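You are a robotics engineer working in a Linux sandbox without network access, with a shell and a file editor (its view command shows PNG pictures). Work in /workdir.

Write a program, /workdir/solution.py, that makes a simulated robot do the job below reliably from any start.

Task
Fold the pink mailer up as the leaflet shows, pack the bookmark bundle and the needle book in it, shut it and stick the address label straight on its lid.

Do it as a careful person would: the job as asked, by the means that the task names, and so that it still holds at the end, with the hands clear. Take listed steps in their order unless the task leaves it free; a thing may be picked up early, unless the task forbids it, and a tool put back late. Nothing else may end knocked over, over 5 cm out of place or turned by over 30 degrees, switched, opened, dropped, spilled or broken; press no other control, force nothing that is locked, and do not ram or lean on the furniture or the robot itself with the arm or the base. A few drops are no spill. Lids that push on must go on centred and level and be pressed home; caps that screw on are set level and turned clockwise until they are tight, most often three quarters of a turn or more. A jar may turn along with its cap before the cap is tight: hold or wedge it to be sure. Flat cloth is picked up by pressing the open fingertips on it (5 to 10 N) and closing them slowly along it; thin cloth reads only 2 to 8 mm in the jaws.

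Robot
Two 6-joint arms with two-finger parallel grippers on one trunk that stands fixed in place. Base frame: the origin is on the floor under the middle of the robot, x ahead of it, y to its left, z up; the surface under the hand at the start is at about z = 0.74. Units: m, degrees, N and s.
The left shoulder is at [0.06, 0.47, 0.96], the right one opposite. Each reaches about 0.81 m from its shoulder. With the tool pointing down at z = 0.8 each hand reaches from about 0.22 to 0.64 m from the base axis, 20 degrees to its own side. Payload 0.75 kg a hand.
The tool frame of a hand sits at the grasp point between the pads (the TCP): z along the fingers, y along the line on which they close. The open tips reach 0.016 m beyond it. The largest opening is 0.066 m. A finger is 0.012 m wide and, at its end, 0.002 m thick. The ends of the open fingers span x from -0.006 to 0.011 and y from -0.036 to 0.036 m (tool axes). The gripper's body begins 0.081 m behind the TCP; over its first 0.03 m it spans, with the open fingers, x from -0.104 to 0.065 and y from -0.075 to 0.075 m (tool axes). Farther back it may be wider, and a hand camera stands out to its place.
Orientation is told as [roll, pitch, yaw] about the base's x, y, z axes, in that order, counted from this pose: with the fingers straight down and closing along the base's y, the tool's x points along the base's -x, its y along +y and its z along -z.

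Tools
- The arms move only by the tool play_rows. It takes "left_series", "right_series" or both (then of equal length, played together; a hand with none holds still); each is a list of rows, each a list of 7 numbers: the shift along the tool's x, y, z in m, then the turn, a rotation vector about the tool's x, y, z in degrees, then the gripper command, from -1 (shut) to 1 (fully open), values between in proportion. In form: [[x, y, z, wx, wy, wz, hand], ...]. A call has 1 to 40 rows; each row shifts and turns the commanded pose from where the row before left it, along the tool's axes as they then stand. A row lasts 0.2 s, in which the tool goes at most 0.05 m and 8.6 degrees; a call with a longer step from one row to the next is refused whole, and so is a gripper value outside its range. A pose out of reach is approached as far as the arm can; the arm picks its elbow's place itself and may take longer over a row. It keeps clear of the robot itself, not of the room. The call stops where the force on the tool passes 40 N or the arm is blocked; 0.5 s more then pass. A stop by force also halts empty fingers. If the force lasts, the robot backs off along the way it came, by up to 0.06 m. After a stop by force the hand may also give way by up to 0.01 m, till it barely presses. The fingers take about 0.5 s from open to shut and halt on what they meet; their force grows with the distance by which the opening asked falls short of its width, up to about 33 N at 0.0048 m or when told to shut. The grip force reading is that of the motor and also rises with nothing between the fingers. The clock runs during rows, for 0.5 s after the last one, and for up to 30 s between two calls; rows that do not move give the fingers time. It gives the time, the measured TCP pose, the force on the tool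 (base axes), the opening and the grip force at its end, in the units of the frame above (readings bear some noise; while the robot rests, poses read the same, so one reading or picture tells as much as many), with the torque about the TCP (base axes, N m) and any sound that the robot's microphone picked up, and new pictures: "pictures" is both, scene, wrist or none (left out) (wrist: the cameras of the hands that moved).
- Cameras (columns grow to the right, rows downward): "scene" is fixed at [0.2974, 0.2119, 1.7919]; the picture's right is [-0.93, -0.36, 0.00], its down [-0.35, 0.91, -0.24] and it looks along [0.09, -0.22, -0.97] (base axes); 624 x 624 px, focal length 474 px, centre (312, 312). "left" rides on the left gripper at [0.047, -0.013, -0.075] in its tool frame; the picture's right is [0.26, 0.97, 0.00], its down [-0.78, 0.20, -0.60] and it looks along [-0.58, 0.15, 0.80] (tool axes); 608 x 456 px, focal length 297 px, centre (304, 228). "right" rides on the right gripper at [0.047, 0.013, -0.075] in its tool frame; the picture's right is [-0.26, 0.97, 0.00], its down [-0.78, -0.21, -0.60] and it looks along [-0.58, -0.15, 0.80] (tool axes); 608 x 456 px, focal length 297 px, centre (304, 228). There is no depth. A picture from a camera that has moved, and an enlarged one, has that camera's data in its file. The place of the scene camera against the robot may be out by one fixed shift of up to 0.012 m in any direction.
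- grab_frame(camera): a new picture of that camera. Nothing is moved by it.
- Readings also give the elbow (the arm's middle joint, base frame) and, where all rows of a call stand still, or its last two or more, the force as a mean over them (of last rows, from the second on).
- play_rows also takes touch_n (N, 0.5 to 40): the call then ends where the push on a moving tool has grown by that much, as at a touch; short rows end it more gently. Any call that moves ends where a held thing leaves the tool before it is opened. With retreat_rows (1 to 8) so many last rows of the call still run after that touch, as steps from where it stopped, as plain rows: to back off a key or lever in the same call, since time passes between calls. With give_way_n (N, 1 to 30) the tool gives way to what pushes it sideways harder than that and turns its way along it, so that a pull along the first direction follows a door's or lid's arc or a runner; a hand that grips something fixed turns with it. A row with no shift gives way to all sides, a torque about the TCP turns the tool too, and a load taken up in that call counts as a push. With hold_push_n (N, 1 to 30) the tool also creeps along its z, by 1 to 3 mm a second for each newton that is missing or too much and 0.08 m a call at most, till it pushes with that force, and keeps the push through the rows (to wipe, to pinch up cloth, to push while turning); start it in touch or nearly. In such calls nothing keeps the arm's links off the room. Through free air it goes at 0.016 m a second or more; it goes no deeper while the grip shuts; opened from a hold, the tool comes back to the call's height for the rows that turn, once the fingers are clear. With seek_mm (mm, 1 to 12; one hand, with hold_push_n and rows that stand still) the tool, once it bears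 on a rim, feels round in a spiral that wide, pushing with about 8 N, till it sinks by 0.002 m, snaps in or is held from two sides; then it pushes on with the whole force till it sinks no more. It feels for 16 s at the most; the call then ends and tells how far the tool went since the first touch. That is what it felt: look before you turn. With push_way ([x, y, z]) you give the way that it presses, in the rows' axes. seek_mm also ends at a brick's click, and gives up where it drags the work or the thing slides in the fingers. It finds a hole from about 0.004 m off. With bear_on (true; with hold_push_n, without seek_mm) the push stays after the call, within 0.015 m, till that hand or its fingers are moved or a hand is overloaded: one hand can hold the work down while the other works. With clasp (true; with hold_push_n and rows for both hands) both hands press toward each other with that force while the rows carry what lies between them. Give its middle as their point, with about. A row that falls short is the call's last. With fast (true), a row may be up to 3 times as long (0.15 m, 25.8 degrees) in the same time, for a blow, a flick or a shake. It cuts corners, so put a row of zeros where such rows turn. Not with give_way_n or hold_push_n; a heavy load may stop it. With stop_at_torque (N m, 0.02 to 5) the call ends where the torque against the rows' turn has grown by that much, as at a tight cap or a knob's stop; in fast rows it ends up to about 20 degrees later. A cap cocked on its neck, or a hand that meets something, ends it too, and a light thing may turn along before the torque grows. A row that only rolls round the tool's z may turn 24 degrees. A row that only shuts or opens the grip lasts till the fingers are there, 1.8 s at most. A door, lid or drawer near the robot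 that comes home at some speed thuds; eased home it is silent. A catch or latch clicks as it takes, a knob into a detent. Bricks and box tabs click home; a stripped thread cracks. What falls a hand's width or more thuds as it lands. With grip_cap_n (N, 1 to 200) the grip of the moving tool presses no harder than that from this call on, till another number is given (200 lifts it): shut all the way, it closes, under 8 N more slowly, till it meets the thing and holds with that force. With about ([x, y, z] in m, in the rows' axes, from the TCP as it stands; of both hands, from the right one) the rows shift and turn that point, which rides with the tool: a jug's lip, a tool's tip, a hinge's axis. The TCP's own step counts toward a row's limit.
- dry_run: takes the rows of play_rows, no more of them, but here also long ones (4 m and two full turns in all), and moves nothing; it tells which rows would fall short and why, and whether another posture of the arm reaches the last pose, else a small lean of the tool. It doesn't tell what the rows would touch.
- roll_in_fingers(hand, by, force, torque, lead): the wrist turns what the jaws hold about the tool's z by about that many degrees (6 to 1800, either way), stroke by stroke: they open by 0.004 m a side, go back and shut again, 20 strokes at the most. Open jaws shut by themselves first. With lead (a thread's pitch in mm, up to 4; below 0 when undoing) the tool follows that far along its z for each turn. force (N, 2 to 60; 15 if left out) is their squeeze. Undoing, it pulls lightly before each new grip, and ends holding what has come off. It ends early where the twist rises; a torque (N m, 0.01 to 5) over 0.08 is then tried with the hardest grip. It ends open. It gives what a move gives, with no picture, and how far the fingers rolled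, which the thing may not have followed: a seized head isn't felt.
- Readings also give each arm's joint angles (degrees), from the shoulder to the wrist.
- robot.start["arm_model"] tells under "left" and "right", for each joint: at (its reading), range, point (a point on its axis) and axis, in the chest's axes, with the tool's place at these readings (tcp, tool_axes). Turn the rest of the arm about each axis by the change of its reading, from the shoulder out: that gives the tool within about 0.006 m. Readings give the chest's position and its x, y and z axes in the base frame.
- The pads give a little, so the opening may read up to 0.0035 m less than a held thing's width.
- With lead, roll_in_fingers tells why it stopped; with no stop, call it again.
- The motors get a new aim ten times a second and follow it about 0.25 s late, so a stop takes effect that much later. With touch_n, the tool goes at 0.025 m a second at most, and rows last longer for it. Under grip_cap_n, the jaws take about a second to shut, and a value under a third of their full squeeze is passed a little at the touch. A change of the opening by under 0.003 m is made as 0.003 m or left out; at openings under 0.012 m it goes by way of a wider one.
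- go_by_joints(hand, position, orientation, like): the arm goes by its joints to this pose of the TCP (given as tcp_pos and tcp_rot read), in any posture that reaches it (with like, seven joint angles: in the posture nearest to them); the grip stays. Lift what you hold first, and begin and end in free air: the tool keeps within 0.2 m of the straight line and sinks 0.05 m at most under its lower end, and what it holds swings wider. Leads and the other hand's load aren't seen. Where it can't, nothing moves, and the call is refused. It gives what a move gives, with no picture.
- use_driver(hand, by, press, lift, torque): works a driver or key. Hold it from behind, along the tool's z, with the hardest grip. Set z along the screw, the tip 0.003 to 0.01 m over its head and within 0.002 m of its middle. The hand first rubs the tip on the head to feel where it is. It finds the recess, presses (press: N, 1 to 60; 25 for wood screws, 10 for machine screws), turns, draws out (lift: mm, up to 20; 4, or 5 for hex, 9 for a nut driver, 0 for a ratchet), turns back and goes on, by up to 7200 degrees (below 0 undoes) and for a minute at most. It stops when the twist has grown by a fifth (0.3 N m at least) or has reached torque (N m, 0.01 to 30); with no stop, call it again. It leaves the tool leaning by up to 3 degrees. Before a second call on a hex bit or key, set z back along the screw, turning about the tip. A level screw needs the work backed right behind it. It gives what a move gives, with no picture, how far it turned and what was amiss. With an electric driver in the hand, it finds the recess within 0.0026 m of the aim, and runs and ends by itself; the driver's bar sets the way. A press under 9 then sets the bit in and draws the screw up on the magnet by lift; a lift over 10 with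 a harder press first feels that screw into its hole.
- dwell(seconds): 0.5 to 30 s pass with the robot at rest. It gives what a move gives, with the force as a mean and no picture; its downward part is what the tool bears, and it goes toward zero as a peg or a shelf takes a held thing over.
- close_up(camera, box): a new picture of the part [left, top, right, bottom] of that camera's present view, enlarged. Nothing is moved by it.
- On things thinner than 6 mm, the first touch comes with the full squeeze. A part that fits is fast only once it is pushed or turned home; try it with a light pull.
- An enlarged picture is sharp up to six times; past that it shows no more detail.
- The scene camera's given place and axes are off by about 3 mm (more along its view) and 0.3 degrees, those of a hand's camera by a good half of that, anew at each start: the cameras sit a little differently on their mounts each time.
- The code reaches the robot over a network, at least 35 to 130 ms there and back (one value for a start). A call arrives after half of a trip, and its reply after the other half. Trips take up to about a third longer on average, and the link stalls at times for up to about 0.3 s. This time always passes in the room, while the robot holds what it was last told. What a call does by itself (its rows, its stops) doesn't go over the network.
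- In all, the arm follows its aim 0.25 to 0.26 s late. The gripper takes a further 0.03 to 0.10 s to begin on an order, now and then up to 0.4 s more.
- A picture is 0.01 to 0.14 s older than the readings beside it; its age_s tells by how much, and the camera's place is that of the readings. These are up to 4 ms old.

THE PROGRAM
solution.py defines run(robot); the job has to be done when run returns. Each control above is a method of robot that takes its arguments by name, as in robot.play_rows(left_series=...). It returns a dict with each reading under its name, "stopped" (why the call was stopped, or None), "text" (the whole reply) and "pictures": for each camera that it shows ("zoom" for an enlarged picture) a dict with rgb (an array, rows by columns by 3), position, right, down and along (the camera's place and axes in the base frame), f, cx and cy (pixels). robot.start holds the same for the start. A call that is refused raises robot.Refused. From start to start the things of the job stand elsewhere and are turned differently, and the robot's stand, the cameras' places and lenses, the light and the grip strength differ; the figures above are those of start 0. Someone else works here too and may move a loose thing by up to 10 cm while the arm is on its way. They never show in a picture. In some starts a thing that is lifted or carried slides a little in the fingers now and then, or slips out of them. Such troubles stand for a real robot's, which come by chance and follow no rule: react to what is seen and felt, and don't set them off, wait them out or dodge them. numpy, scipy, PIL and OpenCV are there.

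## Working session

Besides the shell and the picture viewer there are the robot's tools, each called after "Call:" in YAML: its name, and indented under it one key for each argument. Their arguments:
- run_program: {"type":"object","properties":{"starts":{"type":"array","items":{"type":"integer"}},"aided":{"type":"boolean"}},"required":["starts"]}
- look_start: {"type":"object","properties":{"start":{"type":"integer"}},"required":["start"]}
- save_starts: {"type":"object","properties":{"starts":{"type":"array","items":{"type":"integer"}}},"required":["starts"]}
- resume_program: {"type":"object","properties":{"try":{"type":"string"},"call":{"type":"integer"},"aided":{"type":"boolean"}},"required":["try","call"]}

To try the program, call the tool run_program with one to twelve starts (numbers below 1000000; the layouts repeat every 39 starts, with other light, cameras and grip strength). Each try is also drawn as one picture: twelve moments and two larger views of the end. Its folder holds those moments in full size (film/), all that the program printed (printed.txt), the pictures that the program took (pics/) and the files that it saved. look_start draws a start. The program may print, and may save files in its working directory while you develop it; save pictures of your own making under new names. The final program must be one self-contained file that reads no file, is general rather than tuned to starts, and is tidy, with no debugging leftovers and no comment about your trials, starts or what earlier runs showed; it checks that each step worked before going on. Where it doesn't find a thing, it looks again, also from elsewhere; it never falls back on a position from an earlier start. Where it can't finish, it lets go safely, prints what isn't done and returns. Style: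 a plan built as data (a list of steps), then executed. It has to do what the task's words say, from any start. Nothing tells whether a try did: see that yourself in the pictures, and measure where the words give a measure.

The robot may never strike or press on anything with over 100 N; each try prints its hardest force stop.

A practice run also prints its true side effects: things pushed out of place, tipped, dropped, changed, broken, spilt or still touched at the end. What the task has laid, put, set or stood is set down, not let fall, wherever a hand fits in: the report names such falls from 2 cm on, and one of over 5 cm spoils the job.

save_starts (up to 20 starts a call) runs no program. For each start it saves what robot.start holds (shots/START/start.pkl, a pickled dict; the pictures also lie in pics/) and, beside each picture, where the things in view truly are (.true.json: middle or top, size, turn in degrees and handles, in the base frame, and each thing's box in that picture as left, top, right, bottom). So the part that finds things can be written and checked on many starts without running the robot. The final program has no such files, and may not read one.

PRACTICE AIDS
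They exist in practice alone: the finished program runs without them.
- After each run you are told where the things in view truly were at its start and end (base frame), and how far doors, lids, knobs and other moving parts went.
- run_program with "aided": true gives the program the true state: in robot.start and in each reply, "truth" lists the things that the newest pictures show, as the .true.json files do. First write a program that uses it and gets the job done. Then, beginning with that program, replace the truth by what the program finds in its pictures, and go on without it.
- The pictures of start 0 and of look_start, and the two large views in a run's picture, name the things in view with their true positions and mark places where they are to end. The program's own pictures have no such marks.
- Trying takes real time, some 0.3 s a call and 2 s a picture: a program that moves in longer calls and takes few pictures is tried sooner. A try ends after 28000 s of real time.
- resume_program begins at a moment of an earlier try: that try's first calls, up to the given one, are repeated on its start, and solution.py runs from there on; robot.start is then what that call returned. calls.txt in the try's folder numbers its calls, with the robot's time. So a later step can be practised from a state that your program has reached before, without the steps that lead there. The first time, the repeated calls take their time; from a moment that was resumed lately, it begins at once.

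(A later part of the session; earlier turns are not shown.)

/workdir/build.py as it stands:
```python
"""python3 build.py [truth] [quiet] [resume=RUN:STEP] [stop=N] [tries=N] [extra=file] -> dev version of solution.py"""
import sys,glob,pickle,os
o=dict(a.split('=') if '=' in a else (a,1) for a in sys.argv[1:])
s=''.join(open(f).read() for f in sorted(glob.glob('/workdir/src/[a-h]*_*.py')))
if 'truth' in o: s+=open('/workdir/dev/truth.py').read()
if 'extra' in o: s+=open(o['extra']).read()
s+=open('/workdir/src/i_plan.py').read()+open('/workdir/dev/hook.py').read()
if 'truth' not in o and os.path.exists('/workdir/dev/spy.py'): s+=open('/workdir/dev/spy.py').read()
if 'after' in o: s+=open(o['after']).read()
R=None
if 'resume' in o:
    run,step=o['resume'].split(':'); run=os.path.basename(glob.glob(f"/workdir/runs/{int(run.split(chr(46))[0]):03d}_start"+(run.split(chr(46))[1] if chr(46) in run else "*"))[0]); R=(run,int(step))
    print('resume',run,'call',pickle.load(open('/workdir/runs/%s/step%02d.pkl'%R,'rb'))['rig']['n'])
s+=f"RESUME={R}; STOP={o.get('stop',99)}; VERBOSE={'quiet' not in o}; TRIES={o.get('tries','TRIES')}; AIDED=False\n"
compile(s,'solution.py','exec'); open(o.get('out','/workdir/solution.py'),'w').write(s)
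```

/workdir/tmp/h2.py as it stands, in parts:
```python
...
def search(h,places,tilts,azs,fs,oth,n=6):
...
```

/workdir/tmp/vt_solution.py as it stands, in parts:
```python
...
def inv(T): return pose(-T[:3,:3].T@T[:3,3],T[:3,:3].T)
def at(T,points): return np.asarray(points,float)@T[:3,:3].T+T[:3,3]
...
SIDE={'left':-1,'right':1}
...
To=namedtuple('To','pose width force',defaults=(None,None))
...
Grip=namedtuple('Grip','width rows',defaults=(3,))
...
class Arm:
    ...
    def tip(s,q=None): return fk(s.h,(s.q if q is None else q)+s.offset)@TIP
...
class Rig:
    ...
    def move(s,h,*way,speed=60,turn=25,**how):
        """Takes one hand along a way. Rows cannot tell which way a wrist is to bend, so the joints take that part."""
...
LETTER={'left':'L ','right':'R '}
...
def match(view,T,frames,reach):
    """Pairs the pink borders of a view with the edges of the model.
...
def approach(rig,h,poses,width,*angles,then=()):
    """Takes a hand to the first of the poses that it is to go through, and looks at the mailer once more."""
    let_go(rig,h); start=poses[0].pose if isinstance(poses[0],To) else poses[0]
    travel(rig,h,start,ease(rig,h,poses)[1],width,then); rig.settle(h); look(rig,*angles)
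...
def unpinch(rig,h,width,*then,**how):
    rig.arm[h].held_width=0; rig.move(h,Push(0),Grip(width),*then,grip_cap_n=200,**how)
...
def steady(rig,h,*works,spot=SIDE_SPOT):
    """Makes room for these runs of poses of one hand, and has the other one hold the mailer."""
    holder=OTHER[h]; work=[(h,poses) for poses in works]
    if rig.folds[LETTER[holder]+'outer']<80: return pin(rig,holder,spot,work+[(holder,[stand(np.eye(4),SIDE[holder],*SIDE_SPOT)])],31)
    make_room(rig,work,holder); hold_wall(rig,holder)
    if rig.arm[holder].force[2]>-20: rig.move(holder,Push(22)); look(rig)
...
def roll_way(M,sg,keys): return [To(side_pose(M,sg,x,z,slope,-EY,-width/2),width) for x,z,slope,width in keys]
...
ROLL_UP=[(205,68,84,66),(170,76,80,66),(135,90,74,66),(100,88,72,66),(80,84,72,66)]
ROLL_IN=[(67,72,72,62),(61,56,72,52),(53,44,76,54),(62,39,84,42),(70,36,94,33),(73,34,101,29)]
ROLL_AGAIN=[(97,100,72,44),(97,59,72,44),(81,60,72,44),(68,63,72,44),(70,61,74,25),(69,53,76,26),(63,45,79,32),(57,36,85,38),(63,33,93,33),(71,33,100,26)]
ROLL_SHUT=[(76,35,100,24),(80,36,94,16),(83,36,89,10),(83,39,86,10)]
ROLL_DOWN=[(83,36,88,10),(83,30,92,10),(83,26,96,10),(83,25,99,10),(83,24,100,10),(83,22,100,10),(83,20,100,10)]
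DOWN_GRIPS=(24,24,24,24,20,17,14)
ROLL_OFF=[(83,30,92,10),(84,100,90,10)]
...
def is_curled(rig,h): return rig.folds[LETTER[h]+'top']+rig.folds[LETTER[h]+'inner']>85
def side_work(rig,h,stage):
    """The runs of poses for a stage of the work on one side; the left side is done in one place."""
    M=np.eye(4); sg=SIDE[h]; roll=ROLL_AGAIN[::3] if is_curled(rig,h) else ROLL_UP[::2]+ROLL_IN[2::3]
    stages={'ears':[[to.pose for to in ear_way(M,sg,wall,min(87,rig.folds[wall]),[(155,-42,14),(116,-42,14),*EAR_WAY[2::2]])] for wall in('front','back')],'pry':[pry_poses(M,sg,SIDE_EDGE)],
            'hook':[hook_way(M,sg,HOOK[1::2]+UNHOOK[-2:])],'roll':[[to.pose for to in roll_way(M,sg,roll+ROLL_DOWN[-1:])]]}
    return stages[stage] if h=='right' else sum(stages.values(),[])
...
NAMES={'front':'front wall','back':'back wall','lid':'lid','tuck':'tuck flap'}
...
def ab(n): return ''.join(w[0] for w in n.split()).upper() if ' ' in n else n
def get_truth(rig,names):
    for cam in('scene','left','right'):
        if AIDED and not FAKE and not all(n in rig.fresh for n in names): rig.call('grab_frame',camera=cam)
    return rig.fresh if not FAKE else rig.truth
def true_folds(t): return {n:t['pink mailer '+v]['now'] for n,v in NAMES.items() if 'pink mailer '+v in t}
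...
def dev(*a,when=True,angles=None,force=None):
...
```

```bash
cd /workdir && awk '/^454 /,/== end/' runs/091_start0/log.txt | grep -v "^4[0-9][0-9] [0-9]* roll" | grep -E "shut|down|TROUBLE|place|look" | cut -c1-120 | head -75; head -22 runs/091_start0/log.txt | cut -c1-140
```

```text
454 638 look (0.7,-0.3,-0.0) err(-1.8,-3.3,-0.2) 695/11 LO=53/52(e53,s1) LT=52/45(e51,s10) LI=58/65(e59,s11)
454 638 look (0.7,-0.3,-0.0) err(-1.8,-3.3,-0.2) 695/11 LO=53/52(e52,s1) LT=51/45(e54,s10) LI=58/65(e62,s11)
457 638 look (0.0,-0.1,-0.0) err(-1.8,-3.5,-0.2) 694/10
463 648 look (0.0,-0.2,-0.1) err(-1.7,-3.6,-0.2) 697/12
467 650 look (0.0,0.2,0.0) err(-1.7,-3.4,-0.2) 667/8
474 659 look (0.3,-0.1,-0.0) err(-1.4,-3.5,-0.2) 736/15
484 671 shut 7.0 lag[ -3  -5 -23] F[-16 -14  12]
489 675 look (0.8,0.8,-0.4) err(-1.4,-3.8,-0.6) 572/9 LO=54/52(e90,s1) LT=32/45(e90,s9) LI=81/69(e90,s9)
489 675 look (0.6,0.8,-0.4) err(-1.5,-3.9,-0.7) 572/11 LO=54/52(e52,s1) LT=53/45(e54,s10) LI=60/69(e62,s11)
489 675 TROUBLE the left side has sprung back
493 677 look (0.6,-0.4,0.0) err(-1.9,-3.5,-0.6) 689/8 LO=53/52(e54,s1) LT=32/45(e32,s9) LI=82/69(e81,s9)
493 677 look (0.4,-0.4,0.0) err(-2.1,-3.5,-0.6) 690/10 LO=53/52(e52,s1) LT=53/45(e54,s10) LI=60/69(e62,s11)
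496 677 look (-0.1,0.1,-0.0) err(-2.0,-3.4,-0.6) 694/9 LT=32/45(e32,s4) LI=82/69(e82,s4)
502 690 look (0.3,-0.1,-0.0) err(-1.7,-3.5,-0.6) 721/8
506 693 look (0.4,0.4,0.1) err(-1.3,-3.1,-0.6) 668/8
513 702 look (0.6,-0.2,-0.1) err(-0.7,-3.3,-0.6) 743/16 LT=32/45(e32,s4) LI=82/69(e82,s4)
523 714 shut 10.4 lag[-1 -3  3] F[17 15  1]
524 715 down 8.1 False lag[-2 -2  2] F[19 18  0]
525 716 down 8.5 False lag[-2  0 -4] F[-16 -15   8]
526 718 down 8.9 False lag[-2 -1 -7] F[-18 -17  11]
527 719 down 9.6 False lag[-2 -2 -8] F[-18 -16  10]
528 720 down 10.4 False lag[-2 -2 -9] F[-10 -10  11]
529 722 down 10.4 False lag[ -2  -2 -10] F[-17 -15  15]
530 722 down 10.7 False lag[ -2  -3 -11] F[-15 -14  16]
535 727 look (0.7,0.0,-0.1) err(-1.0,-3.4,-0.7) 514/13 LO=54/52(e90,s1) LT=26/45(e90,s10) LI=89/70(e90,s10)
535 727 look (0.5,0.0,-0.1) err(-1.3,-3.4,-0.7) 517/13 LO=53/52(e52,s1) LT=54/45(e54,s10) LI=60/70(e62,s11)
535 727 TROUBLE the left side has sprung back
539 730 look (0.5,-0.1,0.1) err(-1.8,-3.7,-0.6) 675/12 LO=53/52(e53,s1) LT=54/45(e54,s10) LI=58/70(e60,s11)
539 730 look (0.5,-0.1,0.1) err(-1.7,-3.7,-0.6) 675/12 LO=53/52(e52,s1) LT=53/45(e54,s10) LI=59/70(e62,s11)
542 730 look (-0.0,0.0,-0.0) err(-1.8,-3.6,-0.7) 667/11
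542 730 place 13 [340. -90.] -100
551 754 look (0.2,-0.3,-0.1) err(-1.6,-3.9,-0.7) 1253/25
558 761 look (0.1,0.1,0.0) err(-1.5,-3.9,-0.7) 927/25
565 768 look (1.5,2.8,-1.1) err(-1.4,-3.8,-1.1) 934/30
571 782 look (-0.0,-0.2,0.1) err(-1.4,-3.9,-1.0) 687/13
575 784 look (-0.1,0.3,0.0) err(-1.4,-3.6,-0.0) 637/12
581 792 look (0.5,0.4,0.1) err(-0.9,-3.2,0.1) 703/15
591 805 shut 10.4 lag[-2  0  6] F[-7 -6  0]
592 806 down 8.1 False lag[-3  2  7] F[21 18 -1]
593 808 down 8.5 False lag[-2  3  1] F[-16 -16   4]
594 809 down 8.9 False lag[-2  2 -3] F[-17 -16   8]
595 810 down 10.0 False lag[-2  0 -3] F[-19 -16   7]
596 812 down 10.7 False lag[-2 -1 -4] F[-19 -15   8]
597 813 down 10.7 False lag[-3 -1 -6] F[-9 -9 12]
598 814 down 11.1 False lag[-3 -1 -8] F[-9 -8 13]
603 818 look (0.9,0.2,-0.4) err(-1.0,-3.2,-0.3) 532/9 LO=54/52(e90,s1) LT=34/45(e90,s9) LI=81/70(e90,s9)
603 818 look (0.8,0.2,-0.4) err(-1.1,-3.2,-0.3) 534/11 LO=54/52(e52,s1) LT=54/45(e54,s10) LI=60/70(e62,s11)
603 818 TROUBLE the left side has sprung back
607 820 look (0.7,-0.4,0.1) err(-1.5,-2.8,-0.3) 660/9 LO=53/52(e54,s1) LT=34/45(e34,s9) LI=80/70(e81,s9)
607 820 look (0.5,-0.4,0.0) err(-1.7,-2.8,-0.3) 661/11 LO=53/52(e52,s1) LT=53/45(e54,s10) LI=60/70(e62,s11)
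610 820 look (-0.1,0.1,-0.0) err(-1.6,-2.7,-0.3) 660/9
610 820 place 14 [340. -90.] -100
619 845 look (0.3,-0.2,-0.0) err(-1.3,-3.0,-0.3) 1238/33
626 852 look (0.0,-0.0,0.0) err(-1.3,-3.0,-0.3) 924/21 LT=32/45(e34,s5)
633 859 look (-0.2,3.6,-0.7) err(-1.0,-3.6,-0.7) 927/22 LT=31/45(e34,s5)
640 873 look (0.0,-0.1,0.0) err(-0.9,-3.7,-0.7) 722/7
644 876 look (-0.1,0.2,0.0) err(-1.1,-3.5,-0.7) 645/14
651 885 look (0.4,0.2,-0.0) err(-1.7,-3.5,-0.7) 690/13
661 897 shut 6.7 lag[ -4  -4 -22] F[-17 -16  12]
666 901 look (1.6,1.0,-0.7) err(-0.9,-3.7,-0.5) 554/13 LO=53/53(e90,s1) LT=34/45(e90,s8) LI=84/72(e90,s8)
666 901 look (1.3,1.1,-0.7) err(-1.1,-3.6,-0.4) 557/11 LO=53/53(e52,s1) LT=55/45(e54,s10) LI=62/72(e62,s11)
666 901 TROUBLE the left side has sprung back
670 904 look (0.1,-0.2,-0.0) err(-1.0,-3.8,-0.5) 686/9 LO=54/53(e53,s1) LT=55/45(e55,s10) LI=61/72(e62,s11)
670 904 look (0.1,-0.2,-0.0) err(-1.0,-3.8,-0.5) 686/9 LO=54/53(e52,s1) LT=55/45(e54,s10) LI=62/72(e62,s11)
673 904 look (-0.1,0.2,-0.0) err(-1.1,-3.6,-0.5) 677/11
679 913 look (0.4,-0.3,0.1) err(-0.7,-3.9,-0.4) 703/12
683 916 look (-0.8,0.9,0.1) err(-1.5,-3.0,-0.3) 633/11
690 924 look (-0.0,0.4,-0.0) err(-1.5,-2.7,-0.3) 752/15
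700 936 shut 7.0 lag[ -3  -3 -22] F[ 9  7 15]
705 940 look (0.3,0.4,-0.5) err(-1.1,-3.3,-0.8) 567/12 LO=54/53(e90,s1) LT=36/45(e90,s9) LI=82/72(e90,s9)
705 940 look (0.2,0.5,-0.5) err(-1.1,-3.2,-0.8) 569/14 LO=54/53(e52,s1) LT=54/45(e54,s10) LI=62/72(e62,s11)
705 940 TROUBLE the left side has sprung back
709 943 look (0.2,-0.0,0.0) err(-0.9,-3.3,-0.8) 713/11 LO=54/53(e54,s1) LT=33/45(e36,s9) LI=84/72(e82,s9)
709 943 look (-0.1,-0.0,0.0) err(-1.1,-3.3,-0.8) 715/11 LO=54/53(e52,s1) LT=55/45(e54,s10) LI=62/72(e62,s11)
0 0 == 0 find the things
4 6 blank 1305 51
6 10 sight left 432 4
7 10 sight right 443 13
9 13 sight left 774 14
10 13 sight right 509 8
12 17 sight left 488 16
13 17 sight right 519 17
15 22 sight left 423 8
16 22 sight right 524 11
16 22 calibrated 18 [ 1.1 -4.1 -5.6  2.6 -0.8]
20 28 thing tray err(-0.3,2.2,179.0) z746 0
20 28 find tray 1.0
22 28 thing feeder err(-2.8,-4.1,-1.1) z815 0
22 28 find feeder 0.67
25 28 look (0.5,0.1,0.1) err(0.5,-3.5,-0.9) 1477/32
25 28 == 1 raise the back wall
28 28 look (-0.1,0.1,0.0) err(0.4,-3.5,-0.9) 1493/34 back=1/999(e0,s1) lid=-1/999(e-0,s2)
31 28 look (-0.3,-0.1,0.0) err(0.1,-3.5,-0.9) 1488/34
31 28 place 20 [340. -50.] -80
31 28 spot left 16 ((170, 0, 3), 15, 0, 0)
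37 40 look (0.1,0.1,-0.0) err(0.3,-3.4,-0.9) 1579/35
```

```bash
cd /workdir && for d in runs/089_start* runs/091_start*; do echo "${d##*/} $(awk '/== 8 /,/== 9 /' $d/log.txt | grep -m1 ' look' | awk '{print $5}') $(awk '/== 8 /,/== 9 /' $d/log.txt | awk '$3=="down"{printf "%s%s/%s,%s ",$4,substr($5,1,1),$(NF-4),$(NF-3)} /TROUBLE/{exit}' | tr -d '[]' | sed 's/lag//g' | cut -c1-130)"; done; for d in runs/089_start* runs/091_start*; do echo "${d##*/} $(awk '/== 12 /,/== 13 /' $d/log.txt | grep -m1 ' look' | awk '{print $5}') $(awk '/== 12 /,/== 13 /' $d/log.txt | awk '$3=="down"{printf "%s%s/%s,%s ",$4,substr($5,1,1),$(NF-4),$(NF-3)} /TROUBLE/{exit}' | tr -d '[]' | sed 's/lag//g' | cut -c1-130)"; done
```

```text
089_start11 err(6.3,-6.0,-0.4) 8.1F/0,-4 8.4F/0,-9 9.0F/0,-12 9.8F/-1,-13 10.4T/-2,-13 
089_start17 err(0.7,0.1,-0.2) 8.3F/-3,-5 8.4F/-3,-11 9.1F/-3,-14 9.9F/-3,-14 10.4T/-4,-15 
089_start19 err(-8.2,-2.3,0.7) 8.4F/1,-2 8.4F/0,-7 9.2F/0,-10 10.0T/-1,-10 
089_start23 err(-7.5,7.4,0.3) 8.6F/-1,-5 8.6F/-1,-10 9.4F/-1,-13 10.1T/-2,-13 
089_start25 err(1.5,2.1,0.4) 8.4F/-1,-4 8.4F/-1,-9 9.0F/-1,-12 9.9F/-1,-13 10.2F/-2,-14 10.5T/-2,-16 
089_start27 err(-0.7,2.7,0.4) 8.5F/-7,F 8.5F/-2,-12 9.2T/-2,-16 
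089_start29 err(3.7,-0.0,-0.2) 
089_start3 err(-1.0,-1.1,0.2) 8.1F/1,-3 8.4F/0,-8 9.2F/0,-11 9.7F/-1,-12 10.5F/-1,-13 10.5F/-15,F 10.8T/-2,-13 
089_start30 err(0.6,-3.2,0.3) 8.2F/-2,-4 8.3F/-2,-9 9.2F/-3,-12 10.2F/-3,-12 10.5T/-3,-13 
089_start32 err(-8.6,7.1,1.5) 8.4F/-1,-5 8.5F/-1,-11 9.2T/-1,-13 
089_start34 err(-2.3,1.1,-0.6) 8.4F/0,-2 8.4F/0,-7 9.2F/-1,-10 9.9T/-1,-11 
089_start7 err(1.6,-1.6,-0.8) 8.6F/-3,-3 8.6F/-3,-8 9.2T/-4,-12 
091_start0 err(-0.5,-3.2,-0.7) 8.5F/1,-3 8.5F/0,-8 9.2F/0,-12 10.0F/-1,-12 10.0F/-1,-13 10.4F/-2,-13 10.4F/-11,F 
091_start34 err(-3.0,1.6,0.1) 8.4F/-2,-2 8.6F/-2,-7 9.2F/-2,-11 10.1F/-3,-11 10.3T/-3,-11 
091_start35 err(4.5,0.6,-0.5) 8.5F/-4,F 8.6F/-2,-9 9.2F/-3,-12 10.1T/-3,-12 
091_start37 err(-0.2,-2.6,0.3) 8.3F/0,-4 8.6F/-1,-9 9.4F/-1,-12 10.1T/-1,-13 
091_start38 err(0.2,13.4,-0.5) 8.3F/-1,-5 8.3F/-2,-10 9.1F/-2,-14 9.6F/-2,-14 10.1T/-3,-15 
091_start40 err(1.8,7.1,0.6) 8.4F/0,-4 8.4F/0,-9 9.2F/-1,-13 10.1T/-1,-13 
091_start41 err(-2.5,1.8,-0.8) 8.3F/1,-4 8.3F/1,-9 8.9F/1,-13 9.6F/1,-13 10.2F/0,-14 10.2F/0,-16 10.6T/-1,-15 
091_start42 err(-0.5,0.4,0.3) 8.7F/-1,-3 8.7F/-2,-8 9.3F/-3,-12 10.2T/-4,-12 
089_start11 err(5.0,-7.5,-1.3) 8.1F/1,-4 8.4F/-9,F 9.2F/-12,F 10.1F/-13,F 10.4F/-13,F 10.6T/-15,F 
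089_start17 err(-0.0,0.7,-0.6) 8.3F/0,-4 8.3F/-9,F 9.0F/-13,F 9.7F/-13,F 10.1F/-14,F 10.2T/-16,F 
089_start19 err(-8.6,-3.4,0.6) 8.4F/0,-6 8.4F/-12,F 9.2F/-15,F 10.0F/-16,F 10.0T/-16,F 
089_start23 err(-6.5,7.9,0.3) 8.3F/0,-4 8.6F/-9,F 9.1F/-12,F 9.9T/-13,F 
089_start25 err(2.0,3.2,-0.3) 8.4F/-1,-3 8.4F/-8,F 9.3F/-11,F 9.9T/-12,F 
089_start27 err(-1.0,2.5,-0.4) 8.3F/-1,-4 8.5F/-10,F 9.2F/-13,F 10.3F/-13,F 10.5F/-14,F 10.5T/-16,F 
089_start29 err(3.2,-0.4,-0.1) 8.5F/0,-3 8.7F/-8,F 9.4F/-11,F 10.1T/-11,F 
089_start3 err(-0.6,-1.4,-0.1) 8.4F/-2,-4 8.4F/-9,F 9.2F/-12,F 9.7F/-12,F 10.5T/-12,F 
089_start30 err(0.9,-4.7,0.0) 8.2F/-2,-1 8.3F/-2,-6 9.2F/-2,-9 10.2F/-2,-10 10.5F/-10,F 11.1T/-3,-7 
089_start32 err(-7.8,6.0,1.4) 8.5F/1,0 8.5F/-5,F 9.2F/-9,F 9.9T/-9,F 
089_start34 err(-3.1,1.5,-0.0) 8.6F/1,-2 8.6F/1,-8 9.2F/1,-11 9.9T/1,-11 
089_start7 err(0.2,-1.0,-1.3) 8.6F/1,-3 8.6F/0,-8 9.2T/0,-11 
091_start0  
091_start34 err(-3.1,2.7,-0.1) 8.4F/1,-2 8.6F/0,-7 9.0F/0,-10 10.1F/0,-11 10.1T/0,-12 
091_start35 err(4.0,0.9,-0.5) 8.5F/1,0 8.6F/0,-5 9.4F/-8,F 10.1T/-9,F 
091_start37 err(0.7,-2.9,0.1) 8.3F/2,-1 8.6F/-6,F 9.4F/-9,F 10.1T/-10,F 
091_start38 err(0.7,13.3,-0.0) 8.3F/-1,-2 8.3F/-8,F 9.1F/-11,F 9.9F/-11,F 10.4T/-12,F 
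091_start40 err(2.2,5.9,1.0) 8.1F/-2,-2 8.4F/-2,-7 9.0F/-11,F 9.8F/-11,F 10.6F/-12,F 10.6T/-14,F 
091_start41 err(-1.6,3.0,-0.8) 8.1F/-2,-2 8.3F/-2,-7 9.0F/-10,F 9.9F/-11,F 10.5F/-12,F 10.5T/-14,F 
091_start42 err(-0.8,-0.4,0.2) 8.4F/1,-2 8.7F/-8,F 9.3F/-10,F 9.9T/-11,F 
```

```bash
cd /workdir && python3 - <<'E'
import glob,re
for f in sorted(glob.glob('runs/089_*/log.txt')+glob.glob('runs/091_*/log.txt')+glob.glob('runs/087_*/log.txt')):
    out=[];step=0;cur=[]
    for l in open(f):
        m=re.match(r'\d+ \d+ == (\d+)',l)
        if m: step=int(m[1])
        m=re.search(r'down ([\d.]+) (\w+) lag\[(.*?)\] F\[(.*?)\]',l)
        if m: cur.append((m[2][0],[int(x) for x in m[3].split()],[int(x) for x in m[4].split()]))
        elif cur and ' look' in l:
            out.append(f"{'LR'[step==12]}{len(cur)}{cur[-1][0]} x{cur[-1][1][0]:+d} z{cur[-1][1][2]} F"+','.join(str(c[2][2]) for c in cur[1:])); cur=[]
    walls=re.findall(r'(?:front|back)=(\d+)/(\d+)',''.join(l for l in open(f) if ' look' in l and 'front=' in l and 'back=' in l))[:2]
    print(f.split('/')[1],walls,' | '.join(out[:3]))
E
```

```text
087_start13 [('87', '999'), ('84', '84')] L6T x-1 z-17 F16,21,22,23,26 | R7T x+2 z-15 F12,16,16,18,22,19
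087_start18 [('88', '999'), ('84', '85')] L5T x-1 z-15 F16,20,19,20 | R4T x+3 z-10 F10,14,14
087_start19 [('36', '0'), ('39', '0')] 
087_start20 [('88', '999'), ('84', '84')] L6T x-2 z-8 F18,21,22,22,16 | R6T x+1 z-12 F14,19,20,19,15
087_start22 [('89', '999'), ('87', '87')] L2T x-1 z-7 F19 | R4T x+1 z-10 F11,16,16
087_start23 [('89', '89'), ('86', '86')] L4T x+0 z-12 F12,17,16 | R4T x+3 z-13 F13,18,17
087_start4 [('89', '999'), ('85', '85')] L6T x+0 z-18 F15,19,19,21,24 | R6T x+2 z-13 F15,19,20,23,25
087_start6 [('89', '999'), ('85', '85')] L5T x-2 z-14 F15,20,19,18 | R6T x+3 z-12 F14,20,22,20,19
087_start8 [('87', '999'), ('85', '85')] L4T x+0 z-11 F13,17,16 | R4T x+1 z-12 F14,18,19
087_start9 [('88', '999'), ('85', '85')] L5T x+0 z-11 F11,15,14,15 | R5T x+3 z-13 F14,18,18,19
089_start11 [('88', '999'), ('84', '84')] L5T x-1 z-13 F14,15,17,19 | R6T x+5 z-15 F15,19,19,21,23
089_start17 [('90', '999'), ('85', '85')] L5T x+0 z-15 F17,20,21,23 | R6T x+1 z-16 F13,18,16,18,22
089_start19 [('89', '999'), ('83', '83')] L4T x+0 z-10 F15,20,20 | R5T x+3 z-16 F12,17,17,18
089_start23 [('88', '88'), ('84', '84')] L4T x+0 z-13 F15,18,18 | R4T x+3 z-13 F13,18,18
089_start25 [('88', '999'), ('84', '85')] L6T x+1 z-16 F13,17,17,19,22 | R4T x+2 z-12 F15,20,21
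089_start27 [('88', '999'), ('85', '86')] L3T x-1 z-16 F16,23 | R6T x+1 z-16 F14,19,19,21,24
089_start29 [('89', '999'), ('85', '85')] L1F x-4 z-24 F | L4T x-2 z-11 F12,16,15 | R4T x+1 z-11 F12,16,16
089_start3 [('87', '999'), ('84', '85')] L7T x-2 z-13 F11,14,13,14,19,16 | R5T x+0 z-12 F18,21,22,20
089_start30 [('90', '999'), ('84', '85')] L5T x-2 z-13 F18,23,23,24 | R6T x+0 z-7 F13,17,18,19,16
089_start32 [('88', '999'), ('83', '83')] L3T x-1 z-13 F18,23 | R4T x+2 z-9 F12,16,16
089_start34 [('89', '999'), ('82', '83')] L4T x+1 z-11 F18,24,23 | R4T x+0 z-11 F13,17,20
089_start7 [('84', '88'), ('84', '84')] L3T x+2 z-12 F13,17 | R3T x+4 z-11 F16,19
091_start0 [('86', '999'), ('84', '84')] L7F x-1 z-11 F12,14,15,17,17,14 | L7F x-2 z-11 F8,11,10,11,15,16 | L7F x-3 z-8 F4,8,7,8,12,13
091_start34 [('88', '999'), ('83', '84')] L5T x+1 z-11 F18,23,23,24 | R5T x+0 z-12 F13,17,18,18
091_start35 [('89', '999'), ('85', '86')] L4T x+1 z-12 F17,21,20 | R4T x+0 z-9 F12,15,16
091_start37 [('89', '999'), ('85', '85')] L4T x-1 z-13 F16,20,20 | R4T x+3 z-10 F11,16,17
091_start38 [('88', '999'), ('83', '84')] L5T x+1 z-15 F20,24,22,24 | R5T x+0 z-12 F14,16,19,18
091_start40 [('89', '999'), ('85', '85')] L4T x-2 z-13 F14,16,18 | R6T x+1 z-14 F12,16,18,17,24
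091_start41 [('89', '999'), ('86', '86')] L7T x-2 z-15 F12,16,17,16,21,20 | R6T x+2 z-14 F11,16,17,18,22
091_start42 [('88', '999'), ('84', '84')] L4T x+0 z-12 F14,16,18 | R4T x+4 z-11 F14,19,19
```

```bash
cd /workdir && cat src/c_mailer.py; python3 build.py resume=91.0:8 stop=9 tries=1
```

```text
## The mailer
TABLE=740
THICK=2.8
LETTER={'left':'L ','right':'R '}
def mirrored(half): return half+[(-x,y) for x,y in half[::-1]]
def make_panels():
    """For each panel: its parent, a point on its crease, the way from there into it, and its outline when flat."""
    ear=[(87.4,54.5),(130.5,54.5),(134.6,58.8),(134.6,92.3),(109.5,106.7),(87.4,108.2)]
    panels={'base':(None,None,None,mirrored([(90.8,-51.5),(90.8,51.5)])),
     'front':('base',(0,-51.5),(0,-1),mirrored([(.01,-99.3),(5.5,-100.8),(9.5,-104.8),(11,-110.3),(88,-110.3),(88,-51.5)])),
     'back':('base',(0,51.5),(0,1),mirrored([(88,51.5),(88,110.5)])),
     'lid':('back',(0,110.5),(0,1),mirrored([(80,110.5),(80,209.9)])),
     'tuck':('lid',(0,209.9),(0,1),mirrored([(74.8,209.9),(74.8,241),(73,248.8),(68.2,255.8),(61.2,260.3),(53,262)]))}
    for h in HANDS:
        side,sg=LETTER[h],SIDE[h]
        flaps=[('front ear','front',87.4,[(x,-y) for x,y in ear[::-1]]),('back ear','back',87.4,ear),
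         ('outer','base',90.8,[(90.8,-53),(149.8,-53),(149.8,53),(90.8,53)]),('top',side+'outer',149.8,[(149.8,-48.7),(156.6,-48.7),(156.6,48.7),(149.8,48.7)]),
         ('inner',side+'top',156.6,[(156.6,-48.4),(213.3,-45.6),(213.3,-10),(216.2,-8),(216.2,8),(213.3,10),(213.3,45.6),(156.6,48.4)]),
         ('wing','lid',79.5,[(79.5,112),(86.5,113.7),(94.7,117),(102.7,122.2),(112.7,131.6),(120.6,141.6),(129.1,155),(129.1,185.5),(79.5,203)])]
        for name,parent,crease,polygon in flaps: panels[side+name]=(parent,(sg*crease,0),(sg,0),[(sg*x,y) for x,y in polygon][::sg])
    return panels
PANELS=make_panels()
def folded(name,folds):
    """Takes points of the flat panel to where they are with these crease angles."""
    parent,point,way,_=PANELS[name]
    if parent is None: return np.eye(4)
    crease=shift(*point,THICK/2)
    return folded(parent,folds)@crease@pose(R=rotation(folds.get(name,0)*np.array([way[1],-way[0],0])))@inv(crease)
def fill(polygon,step=8):
    low,high=np.min(polygon,0),np.max(polygon,0); grid=np.mgrid[low[0]:high[0]:step,low[1]:high[1]:step].reshape(2,-1).T
    inside=[p for p in grid if cv2.pointPolygonTest(np.array(polygon,'f4'),tuple(p.tolist()),False)>=0]; points=np.vstack([*inside,outline(polygon,step)[0]])
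    return np.c_[points,np.full(len(points),THICK/2)]
CARD={name:fill(panel[3]) for name,panel in PANELS.items()}
def card_points(folds): return np.vstack([at(folded(name,folds),points) for name,points in CARD.items()])
def on_table(x,y,yaw): return shift(x,y,TABLE)@Rz(yaw)
resume 091_start0 call 424
```

Call:
resume_program:
  try: "091_start0"
  call: 424
  aided: true

```text
start 0: the program ran to its end; ended at 639 s after 45 calls; force stops 0; side effects: none; picture: runs/092_start0/film.png
truly, at the start (base frame, m): pink mailer middle [0.357, -0.019, 0.741], turned -114.0 degrees; bookmark bundle middle [0.46, 0.282, 0.753], turned 134.0 degrees; pink mailer inside top [0.36, -0.021, 0.743], turned -114.0 degrees; needle book middle [0.538, 0.351, 0.753], turned 128.0 degrees; address label middle [0.399, -0.416, 0.815], turned -65.0 degrees; pink mailer left inner wall middle [0.433, 0.149, 0.741], turned to -0.0 degrees (shut 90.0, open 0.0); pink mailer left front ear middle [0.33, 0.114, 0.741], turned to -0.0 degrees (shut 90.0, open 0.0); pink mailer left wall top middle [0.42, 0.12, 0.741], turned to -0.0 degrees (shut 90.0, open 0.0); pink mailer right front ear middle [0.239, -0.087, 0.741], turned to -0.0 degrees (shut 90.0, open 0.0); pink mailer right outer wall middle [0.307, -0.129, 0.741], turned to -0.0 degrees (shut 90.0, open 0.0); pink mailer left outer wall middle [0.407, 0.09, 0.741], turned to -0.0 degrees (shut 90.0, open 0.0); pink mailer right wall top middle [0.293, -0.159, 0.741], turned to -0.0 degrees (shut 90.0, open 0.0); pink mailer right inner wall middle [0.28, -0.188, 0.741], turned to 0.0 degrees (shut 90.0, open 0.0); pink mailer front wall middle [0.283, 0.014, 0.741], turned to 0.0 degrees (shut 90.0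, open 0.0); pink mailer right back ear middle [0.384, -0.152, 0.741], turned to 0.0 degrees (shut 90.0, open 0.0); white order tray middle [0.501, 0.318, 0.746], turned 132.0 degrees
truly, at the end (base frame, m): pink mailer middle [0.344, -0.095, 0.741], turned -101.0 degrees; bookmark bundle middle [0.46, 0.282, 0.753], turned 134.0 degrees; pink mailer inside top [0.348, -0.095, 0.743], turned -101.0 degrees; needle book middle [0.538, 0.351, 0.753], turned 128.0 degrees; address label middle [0.399, -0.416, 0.815], turned -65.0 degrees; pink mailer left inner wall middle [0.363, 0.003, 0.804], turned to 64.6 degrees (shut 90.0, open 0.0); pink mailer right outer wall middle [0.322, -0.213, 0.742], turned to 0.3 degrees (shut 90.0, open 0.0); pink mailer left wall top middle [0.368, 0.03, 0.791], turned to 45.3 degrees (shut 90.0, open 0.0); pink mailer right front ear middle [0.267, -0.191, 0.769], turned to -13.4 degrees (shut 90.0, open 0.0); pink mailer front wall middle [0.292, -0.085, 0.771], turned to 86.9 degrees (shut 90.0, open 0.0); pink mailer left front ear middle [0.331, -0.003, 0.771], turned to 89.4 degrees (shut 90.0, open 0.0); pink mailer right back ear middle [0.39, -0.212, 0.768], turned to -31.0 degrees (shut 90.0, open 0.0); pink mailer left outer wall middle [0.365, 0.013, 0.765], turned to 51.7 degrees (shut 90.0, open 0.0); pink mailer back wall middle [0.399, -0.105, 0.771], turned to 81.7 degrees (shut 90.0, open 0.0); pink mailer left back ear middle [0.393, -0.014, 0.773], turned to 86.9 degrees (shut 90.0, open 0.0); pink mailer right wall top middle [0.316, -0.245, 0.742], turned to -0.2 degrees (shut 90.0, open 0.0)
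truly, parts that move: pink mailer left inner wall turns from 90 (shut) to 0 (open) degrees: -0 at the start, -0 to 117.3 on the way, 64.6 at the end; pink mailer left front ear turns from 90 (shut) to 0 (open) degrees: -0 at the start, -30 to 165.4 on the way, 89.4 at the end; pink mailer left wall top turns from 90 (shut) to 0 (open) degrees: -0 at the start, -0.4 to 83.3 on the way, 45.3 at the end; pink mailer right front ear turns from 90 (shut) to 0 (open) degrees: -0 at the start, -27.9 to 0.3 on the way, -13.4 at the end; pink mailer right outer wall turns from 90 (shut) to 0 (open) degrees: -0 at the start, -0.1 to 1.6 on the way, 0.3 at the end; pink mailer left outer wall turns from 90 (shut) to 0 (open) degrees: -0 at the start, -4.4 to 90.6 on the way, 51.7 at the end; pink mailer right wall top turns from 90 (shut) to 0 (open) degrees: -0 at the start, -0.3 to 1.2 on the way, -0.2 at the end; pink mailer right inner wall turns from 90 (shut) to 0 (open) degrees: 0 at the start, 0 to 0.3 on the way, 0.2 at the end
Trouble: the left side has sprung back.
FAILED 8 roll the left side in and lock it
calls 469 sim 638 real 45
```

```bash
cd /workdir && grep -E "roll|shut|down" runs/092_start0/log.txt | cut -c1-120; grep -h -B9 -E "down.* True" runs/08[1-6]_*/log.txt | grep -E "LT=|RT=" | grep -E "shut|down" | cut -c1-100 | head -40; cd runs/092_start0/pics; ls | tail -50 | grep png | tr '\n' ' '
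```

```text
424 601 == 8 roll the left side in and lock it
432 614 roll LO=91 LT=34 LI=33 lag[ 4 -2 -2] F[-11 -10   6]
434 616 roll LO=90 LT=71 LI=31 lag[ 1 -3 -3] F[-10  -9   5]
436 617 roll LO=90 LT=78 LI=39 lag[ 1 -3 -4] F[-7 -6  5]
438 618 roll LO=88 LT=83 LI=48 lag[-2 -2 -4] F[-9 -9  4]
440 619 roll LO=88 LT=83 LI=61 lag[-4  0 -3] F[-12 -11   3]
442 620 roll LO=88 LT=83 LI=69 lag[-4  0 -2] F[-14 -13   4]
444 622 shut 14.1 LO=90 LT=72 LI=100 lag[-3  0 -1] F[18 14  1]
446 623 shut 8.9 LO=90 LT=66 LI=114 lag[-2  0 -1] F[14 13  1]
448 624 down 8.1 False LO=90 LT=62 LI=117 lag[-2  0 -2] F[15 14  1]
450 626 down 8.5 False LO=90 LT=66 LI=114 lag[-2  0 -7] F[-17 -15  12]
452 627 down 9.2 False LO=90 LT=72 LI=108 lag[ -2  -1 -11] F[-18 -18  15]
454 628 down 10.0 False LO=90 LT=73 LI=107 lag[ -2  -1 -11] F[-21 -18  16]
456 629 down 10.4 False LO=90 LT=73 LI=107 lag[ -2  -1 -12] F[-19 -18  16]
458 630 down 10.4 False LO=90 LT=73 LI=107 lag[ -2  -2 -13] F[-14 -13  19]
460 631 down 10.7 False LO=90 LT=73 LI=107 lag[ -1  -3 -12] F[-10  -8  16]
469 638 NOT DONE roll the left side in and lock it
513 756 shut 17.1 RO=90 RT=86 RI=78 lag[ 3  0 -1] F[-9  4  0]
515 758 shut 8.7 RO=90 RT=70 RI=110 lag[ 1 -1 -2] F[-7  3 -1]
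517 760 down 8.4 False RO=90 RT=69 RI=111 lag[ 1 -1 -8] F[-3  0 11]
519 761 down 9.0 False RO=90 RT=74 RI=106 lag[  1  -1 -11] F[ 20 -11  22]
521 762 down 9.9 False RO=90 RT=79 RI=101 lag[  1  -1 -12] F[ 20 -10  23]
523 764 down 9.9 True RO=90 RT=80 RI=101 lag[  1  -1 -13] F[ 7 -5 27]
559 802 shut 9.6 RO=90 RT=67 RI=113 lag[ 2 -1  0] F[-12   6  -2]
561 803 down 8.1 False RO=90 RT=60 RI=119 lag[3 0 0] F[-16   6  -7]
563 804 down 8.4 False RO=90 RT=66 RI=114 lag[ 3 -1 -4] F[12 -6  5]
565 806 down 9.0 False RO=90 RT=72 RI=108 lag[ 2 -1 -7] F[15 -7 13]
567 807 down 10.1 False RO=90 RT=78 RI=102 lag[ 2 -2 -7] F[18 -8 13]
569 808 down 10.7 True RO=90 RT=80 RI=101 lag[ 2 -2 -8] F[17 -8 15]
469_right.png 472_zoom.png 473_left.png 474_right.png 477_scene.png 479_scene.png 481_scene.png 483_scene.png 485_scene.png 487_scene.png 489_scene.png 491_scene.png 493_scene.png 495_scene.png 497_scene.png 499_scene.png 501_scene.png 503_scene.png 505_scene.png 508_zoom.png 509_left.png 510_right.png 512_zoom.png 513_left.png 514_right.png 
```

```bash
cd /workdir && grep -E "back=|front=" runs/091_start0/log.txt | cut -c1-150 | head -20; cat > tmp/x40.py <<'E'
def ang(tag,h):
    s=LETTER[h]; N=[s+'outer',s+'top',s+'inner','front','back',s+'front ear',s+'back ear']; f=true_folds(get_truth(RIG,['pink mailer '+NAMES[n] for n in N]))
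    dev('X',tag,'w%.1f'%RIG.arm[h].opening,RIG.clicked,*[f'{ab(n)}={f[n]:.1f}' for n in N if n in f],'tip',at(inv(RIG.mailer),RIG.arm[h].tip()[:3,3]).round(1),force=h)
def roll_side(rig,h):
    side=LETTER[h]; arm=rig.arm[h]; steady(rig,h,*side_work(rig,h,'roll'))
    rise,roll=(ROLL_AGAIN[:2],ROLL_AGAIN[2:]) if is_curled(rig,h) else (ROLL_UP,ROLL_IN)
    def way(keys): return roll_way(rig.mailer,SIDE[h],keys)
    approach(rig,h,way(rise+roll+ROLL_DOWN),rise[0][3]); rig.clicked=False; rig.folds[side+'outer']=90; ang('start',h); rig.move(h,*way(rise),speed=50)
    rig.folds.update({side+'top':90,side+'inner':45,side+'front ear':90,side+'back ear':90})
    for to in way(roll): rig.move(h,to,speed=30,turn=20); ang('roll',h)
    rig.folds[side+'inner']=90
    for to in way(ROLL_SHUT):
        rig.move(h,To(to.pose,0),Grip(0),speed=10,turn=10,grip_cap_n=24); ang('shut',h)
        if arm.opening<10.5: break
    for to,grip in zip(way(ROLL_DOWN),DOWN_GRIPS):
        if rig.clicked or not 7<arm.opening<13: break
        rig.move(h,to.pose,speed=15,wait=1,grip_cap_n=grip); ang('down',h)
    for grip in(10,7,4,24,33):
        if not rig.clicked: rig.move(h,Grip(0,4),grip_cap_n=grip); ang(f'grip {grip}',h)
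    for key,grip in(((83,15,100,10),33),((83,12,100,10),33),((83,20,90,10),33)):
        if not rig.clicked: rig.move(h,way([key])[0].pose,speed=15,wait=1,grip_cap_n=grip); ang(f'more {key}',h)
    rig.move(h,way(ROLL_OFF)[0].pose,speed=30); unpinch(rig,h,28,way(ROLL_OFF)[1].pose)
E
python3 build.py quiet resume=91.0:8 stop=9 tries=1 extra=tmp/x40.py
```

```text
28 28 look (-0.1,0.1,0.0) err(0.4,-3.5,-0.9) 1493/34 back=1/999(e0,s1) lid=-1/999(e-0,s2)
98 120 look (0.1,0.3,0.0) err(-1.8,-2.4,-0.4) 1422/49 back=27/28(e36,s1) lid=1/999(e1,s1)
101 120 look (0.0,0.1,0.0) err(-1.8,-2.3,-0.4) 1418/48 back=27/28(e27,s1) lid=1/999(e1,s1)
147 183 look (-0.2,0.1,0.0) err(-1.6,-3.1,-0.8) 1487/25 back=23/26(e24,s1)
170 244 look (0.2,-0.1,0.0) err(-0.9,-2.7,-0.9) 1294/32 back=88/89(e94,s0) lid=-30/-31(e-29,s1)
203 283 look (0.2,0.2,-0.0) err(-1.1,-2.5,-0.6) 1648/40 front=-0/0(e-0,s1)
243 343 look (0.2,0.9,-2.1) err(-1.6,-2.8,-0.1) 1302/52 front=44/44(e45,s0) lid=-31/-31(e-32,s1)
255 359 look (-0.1,-0.3,0.0) err(-1.7,-3.9,-0.1) 1305/44 front=44/999(e44,s0)
287 414 look (0.1,0.3,0.1) err(-0.8,-1.9,0.2) 1227/56 front=89/999(e88,s1) lid=-31/999(e-32,s1) LFE=-6/-4(e-22,s1)
290 414 look (0.1,-0.3,-0.0) err(-0.8,-2.2,0.2) 1241/56 front=86/999(e89,s1) back=84/84(e84,s1) LFE=169/-4(e-6,s1)
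360 503 look (1.8,-0.9,0.0) err(-0.5,-4.1,-0.3) 1297/45 front=88/87(e88,s0) LFE=-4/-4(e168,s1)
371 519 look (0.1,0.0,0.0) err(-1.5,-3.6,-0.8) 1203/42 front=88/87(e88,s0) back=82/82(e81,s0) LBE=-32/-31(e-32,s1)
377 524 look (0.2,-0.2,-0.0) err(-1.4,-3.8,-0.8) 1146/36 back=81/82(e82,s1) LBE=-31/-31(e-32,s1)
resume 091_start0 call 424
```

Call:
resume_program:
  try: "091_start0"
  call: 424
  aided: true

```text
start 0: the program ran to its end; ended at 649 s after 64 calls; force stops 0; side effects: none; picture: runs/093_start0/film.png
truly, at the start (base frame, m): pink mailer middle [0.357, -0.019, 0.741], turned -114.0 degrees; bookmark bundle middle [0.46, 0.282, 0.753], turned 134.0 degrees; pink mailer inside top [0.36, -0.021, 0.743], turned -114.0 degrees; needle book middle [0.538, 0.351, 0.753], turned 128.0 degrees; address label middle [0.399, -0.416, 0.815], turned -65.0 degrees; pink mailer left inner wall middle [0.433, 0.149, 0.741], turned to -0.0 degrees (shut 90.0, open 0.0); pink mailer left front ear middle [0.33, 0.114, 0.741], turned to -0.0 degrees (shut 90.0, open 0.0); pink mailer left wall top middle [0.42, 0.12, 0.741], turned to -0.0 degrees (shut 90.0, open 0.0); pink mailer right front ear middle [0.239, -0.087, 0.741], turned to -0.0 degrees (shut 90.0, open 0.0); pink mailer right outer wall middle [0.307, -0.129, 0.741], turned to -0.0 degrees (shut 90.0, open 0.0); pink mailer left outer wall middle [0.407, 0.09, 0.741], turned to -0.0 degrees (shut 90.0, open 0.0); pink mailer right wall top middle [0.293, -0.159, 0.741], turned to -0.0 degrees (shut 90.0, open 0.0); pink mailer right inner wall middle [0.28, -0.188, 0.741], turned to 0.0 degrees (shut 90.0, open 0.0); pink mailer front wall middle [0.283, 0.014, 0.741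], turned to 0.0 degrees (shut 90.0, open 0.0); pink mailer right back ear middle [0.384, -0.152, 0.741], turned to 0.0 degrees (shut 90.0, open 0.0); white order tray middle [0.501, 0.318, 0.746], turned 132.0 degrees
truly, at the end (base frame, m): pink mailer middle [0.343, -0.093, 0.741], turned -100.0 degrees; bookmark bundle middle [0.46, 0.282, 0.753], turned 134.0 degrees; pink mailer inside top [0.347, -0.094, 0.743], turned -100.0 degrees; needle book middle [0.538, 0.351, 0.753], turned 128.0 degrees; address label middle [0.399, -0.416, 0.815], turned -65.0 degrees; pink mailer left inner wall middle [0.36, 0.004, 0.803], turned to 66.7 degrees (shut 90.0, open 0.0); pink mailer left wall top middle [0.364, 0.032, 0.791], turned to 45.5 degrees (shut 90.0, open 0.0); pink mailer right outer wall middle [0.323, -0.212, 0.742], turned to 0.5 degrees (shut 90.0, open 0.0); pink mailer right front ear middle [0.267, -0.191, 0.769], turned to -13.4 degrees (shut 90.0, open 0.0); pink mailer front wall middle [0.291, -0.084, 0.771], turned to 86.9 degrees (shut 90.0, open 0.0); pink mailer left front ear middle [0.328, -0.002, 0.771], turned to 89.4 degrees (shut 90.0, open 0.0); pink mailer left back ear middle [0.391, -0.012, 0.773], turned to 87.6 degrees (shut 90.0, open 0.0); pink mailer left outer wall middle [0.361, 0.014, 0.765], turned to 51.9 degrees (shut 90.0, open 0.0); pink mailer right back ear middle [0.391, -0.21, 0.768], turned to -31.0 degrees (shut 90.0, open 0.0); pink mailer back wall middle [0.398, -0.103, 0.771], turned to 81.8 degrees (shut 90.0, open 0.0); pink mailer left lid wing middle [0.45, -0.009, 0.839], turned to 1.1 degrees (shut 90.0, open 0.0)
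truly, parts that move: pink mailer left inner wall turns from 90 (shut) to 0 (open) degrees: -0 at the start, -0 to 118 on the way, 66.7 at the end; pink mailer left front ear turns from 90 (shut) to 0 (open) degrees: -0 at the start, -0 to 94.5 on the way, 89.4 at the end; pink mailer left wall top turns from 90 (shut) to 0 (open) degrees: -0 at the start, -0 to 83.5 on the way, 45.5 at the end; pink mailer right front ear turns from 90 (shut) to 0 (open) degrees: -0 at the start, -13.4 to -0 on the way, -13.4 at the end; pink mailer right outer wall turns from 90 (shut) to 0 (open) degrees: -0 at the start, -0 to 0.5 on the way, 0.5 at the end; pink mailer left outer wall turns from 90 (shut) to 0 (open) degrees: -0 at the start, -0 to 90.6 on the way, 51.9 at the end; pink mailer right wall top turns from 90 (shut) to 0 (open) degrees: -0 at the start, -0.2 to -0 on the way, -0.2 at the end; pink mailer right inner wall turns from 90 (shut) to 0 (open) degrees: 0 at the start, 0 to 0.2 on the way, 0.2 at the end
Trouble: the left side has sprung back.
FAILED 8 roll the left side in and lock it
calls 488 sim 649 real 64
```

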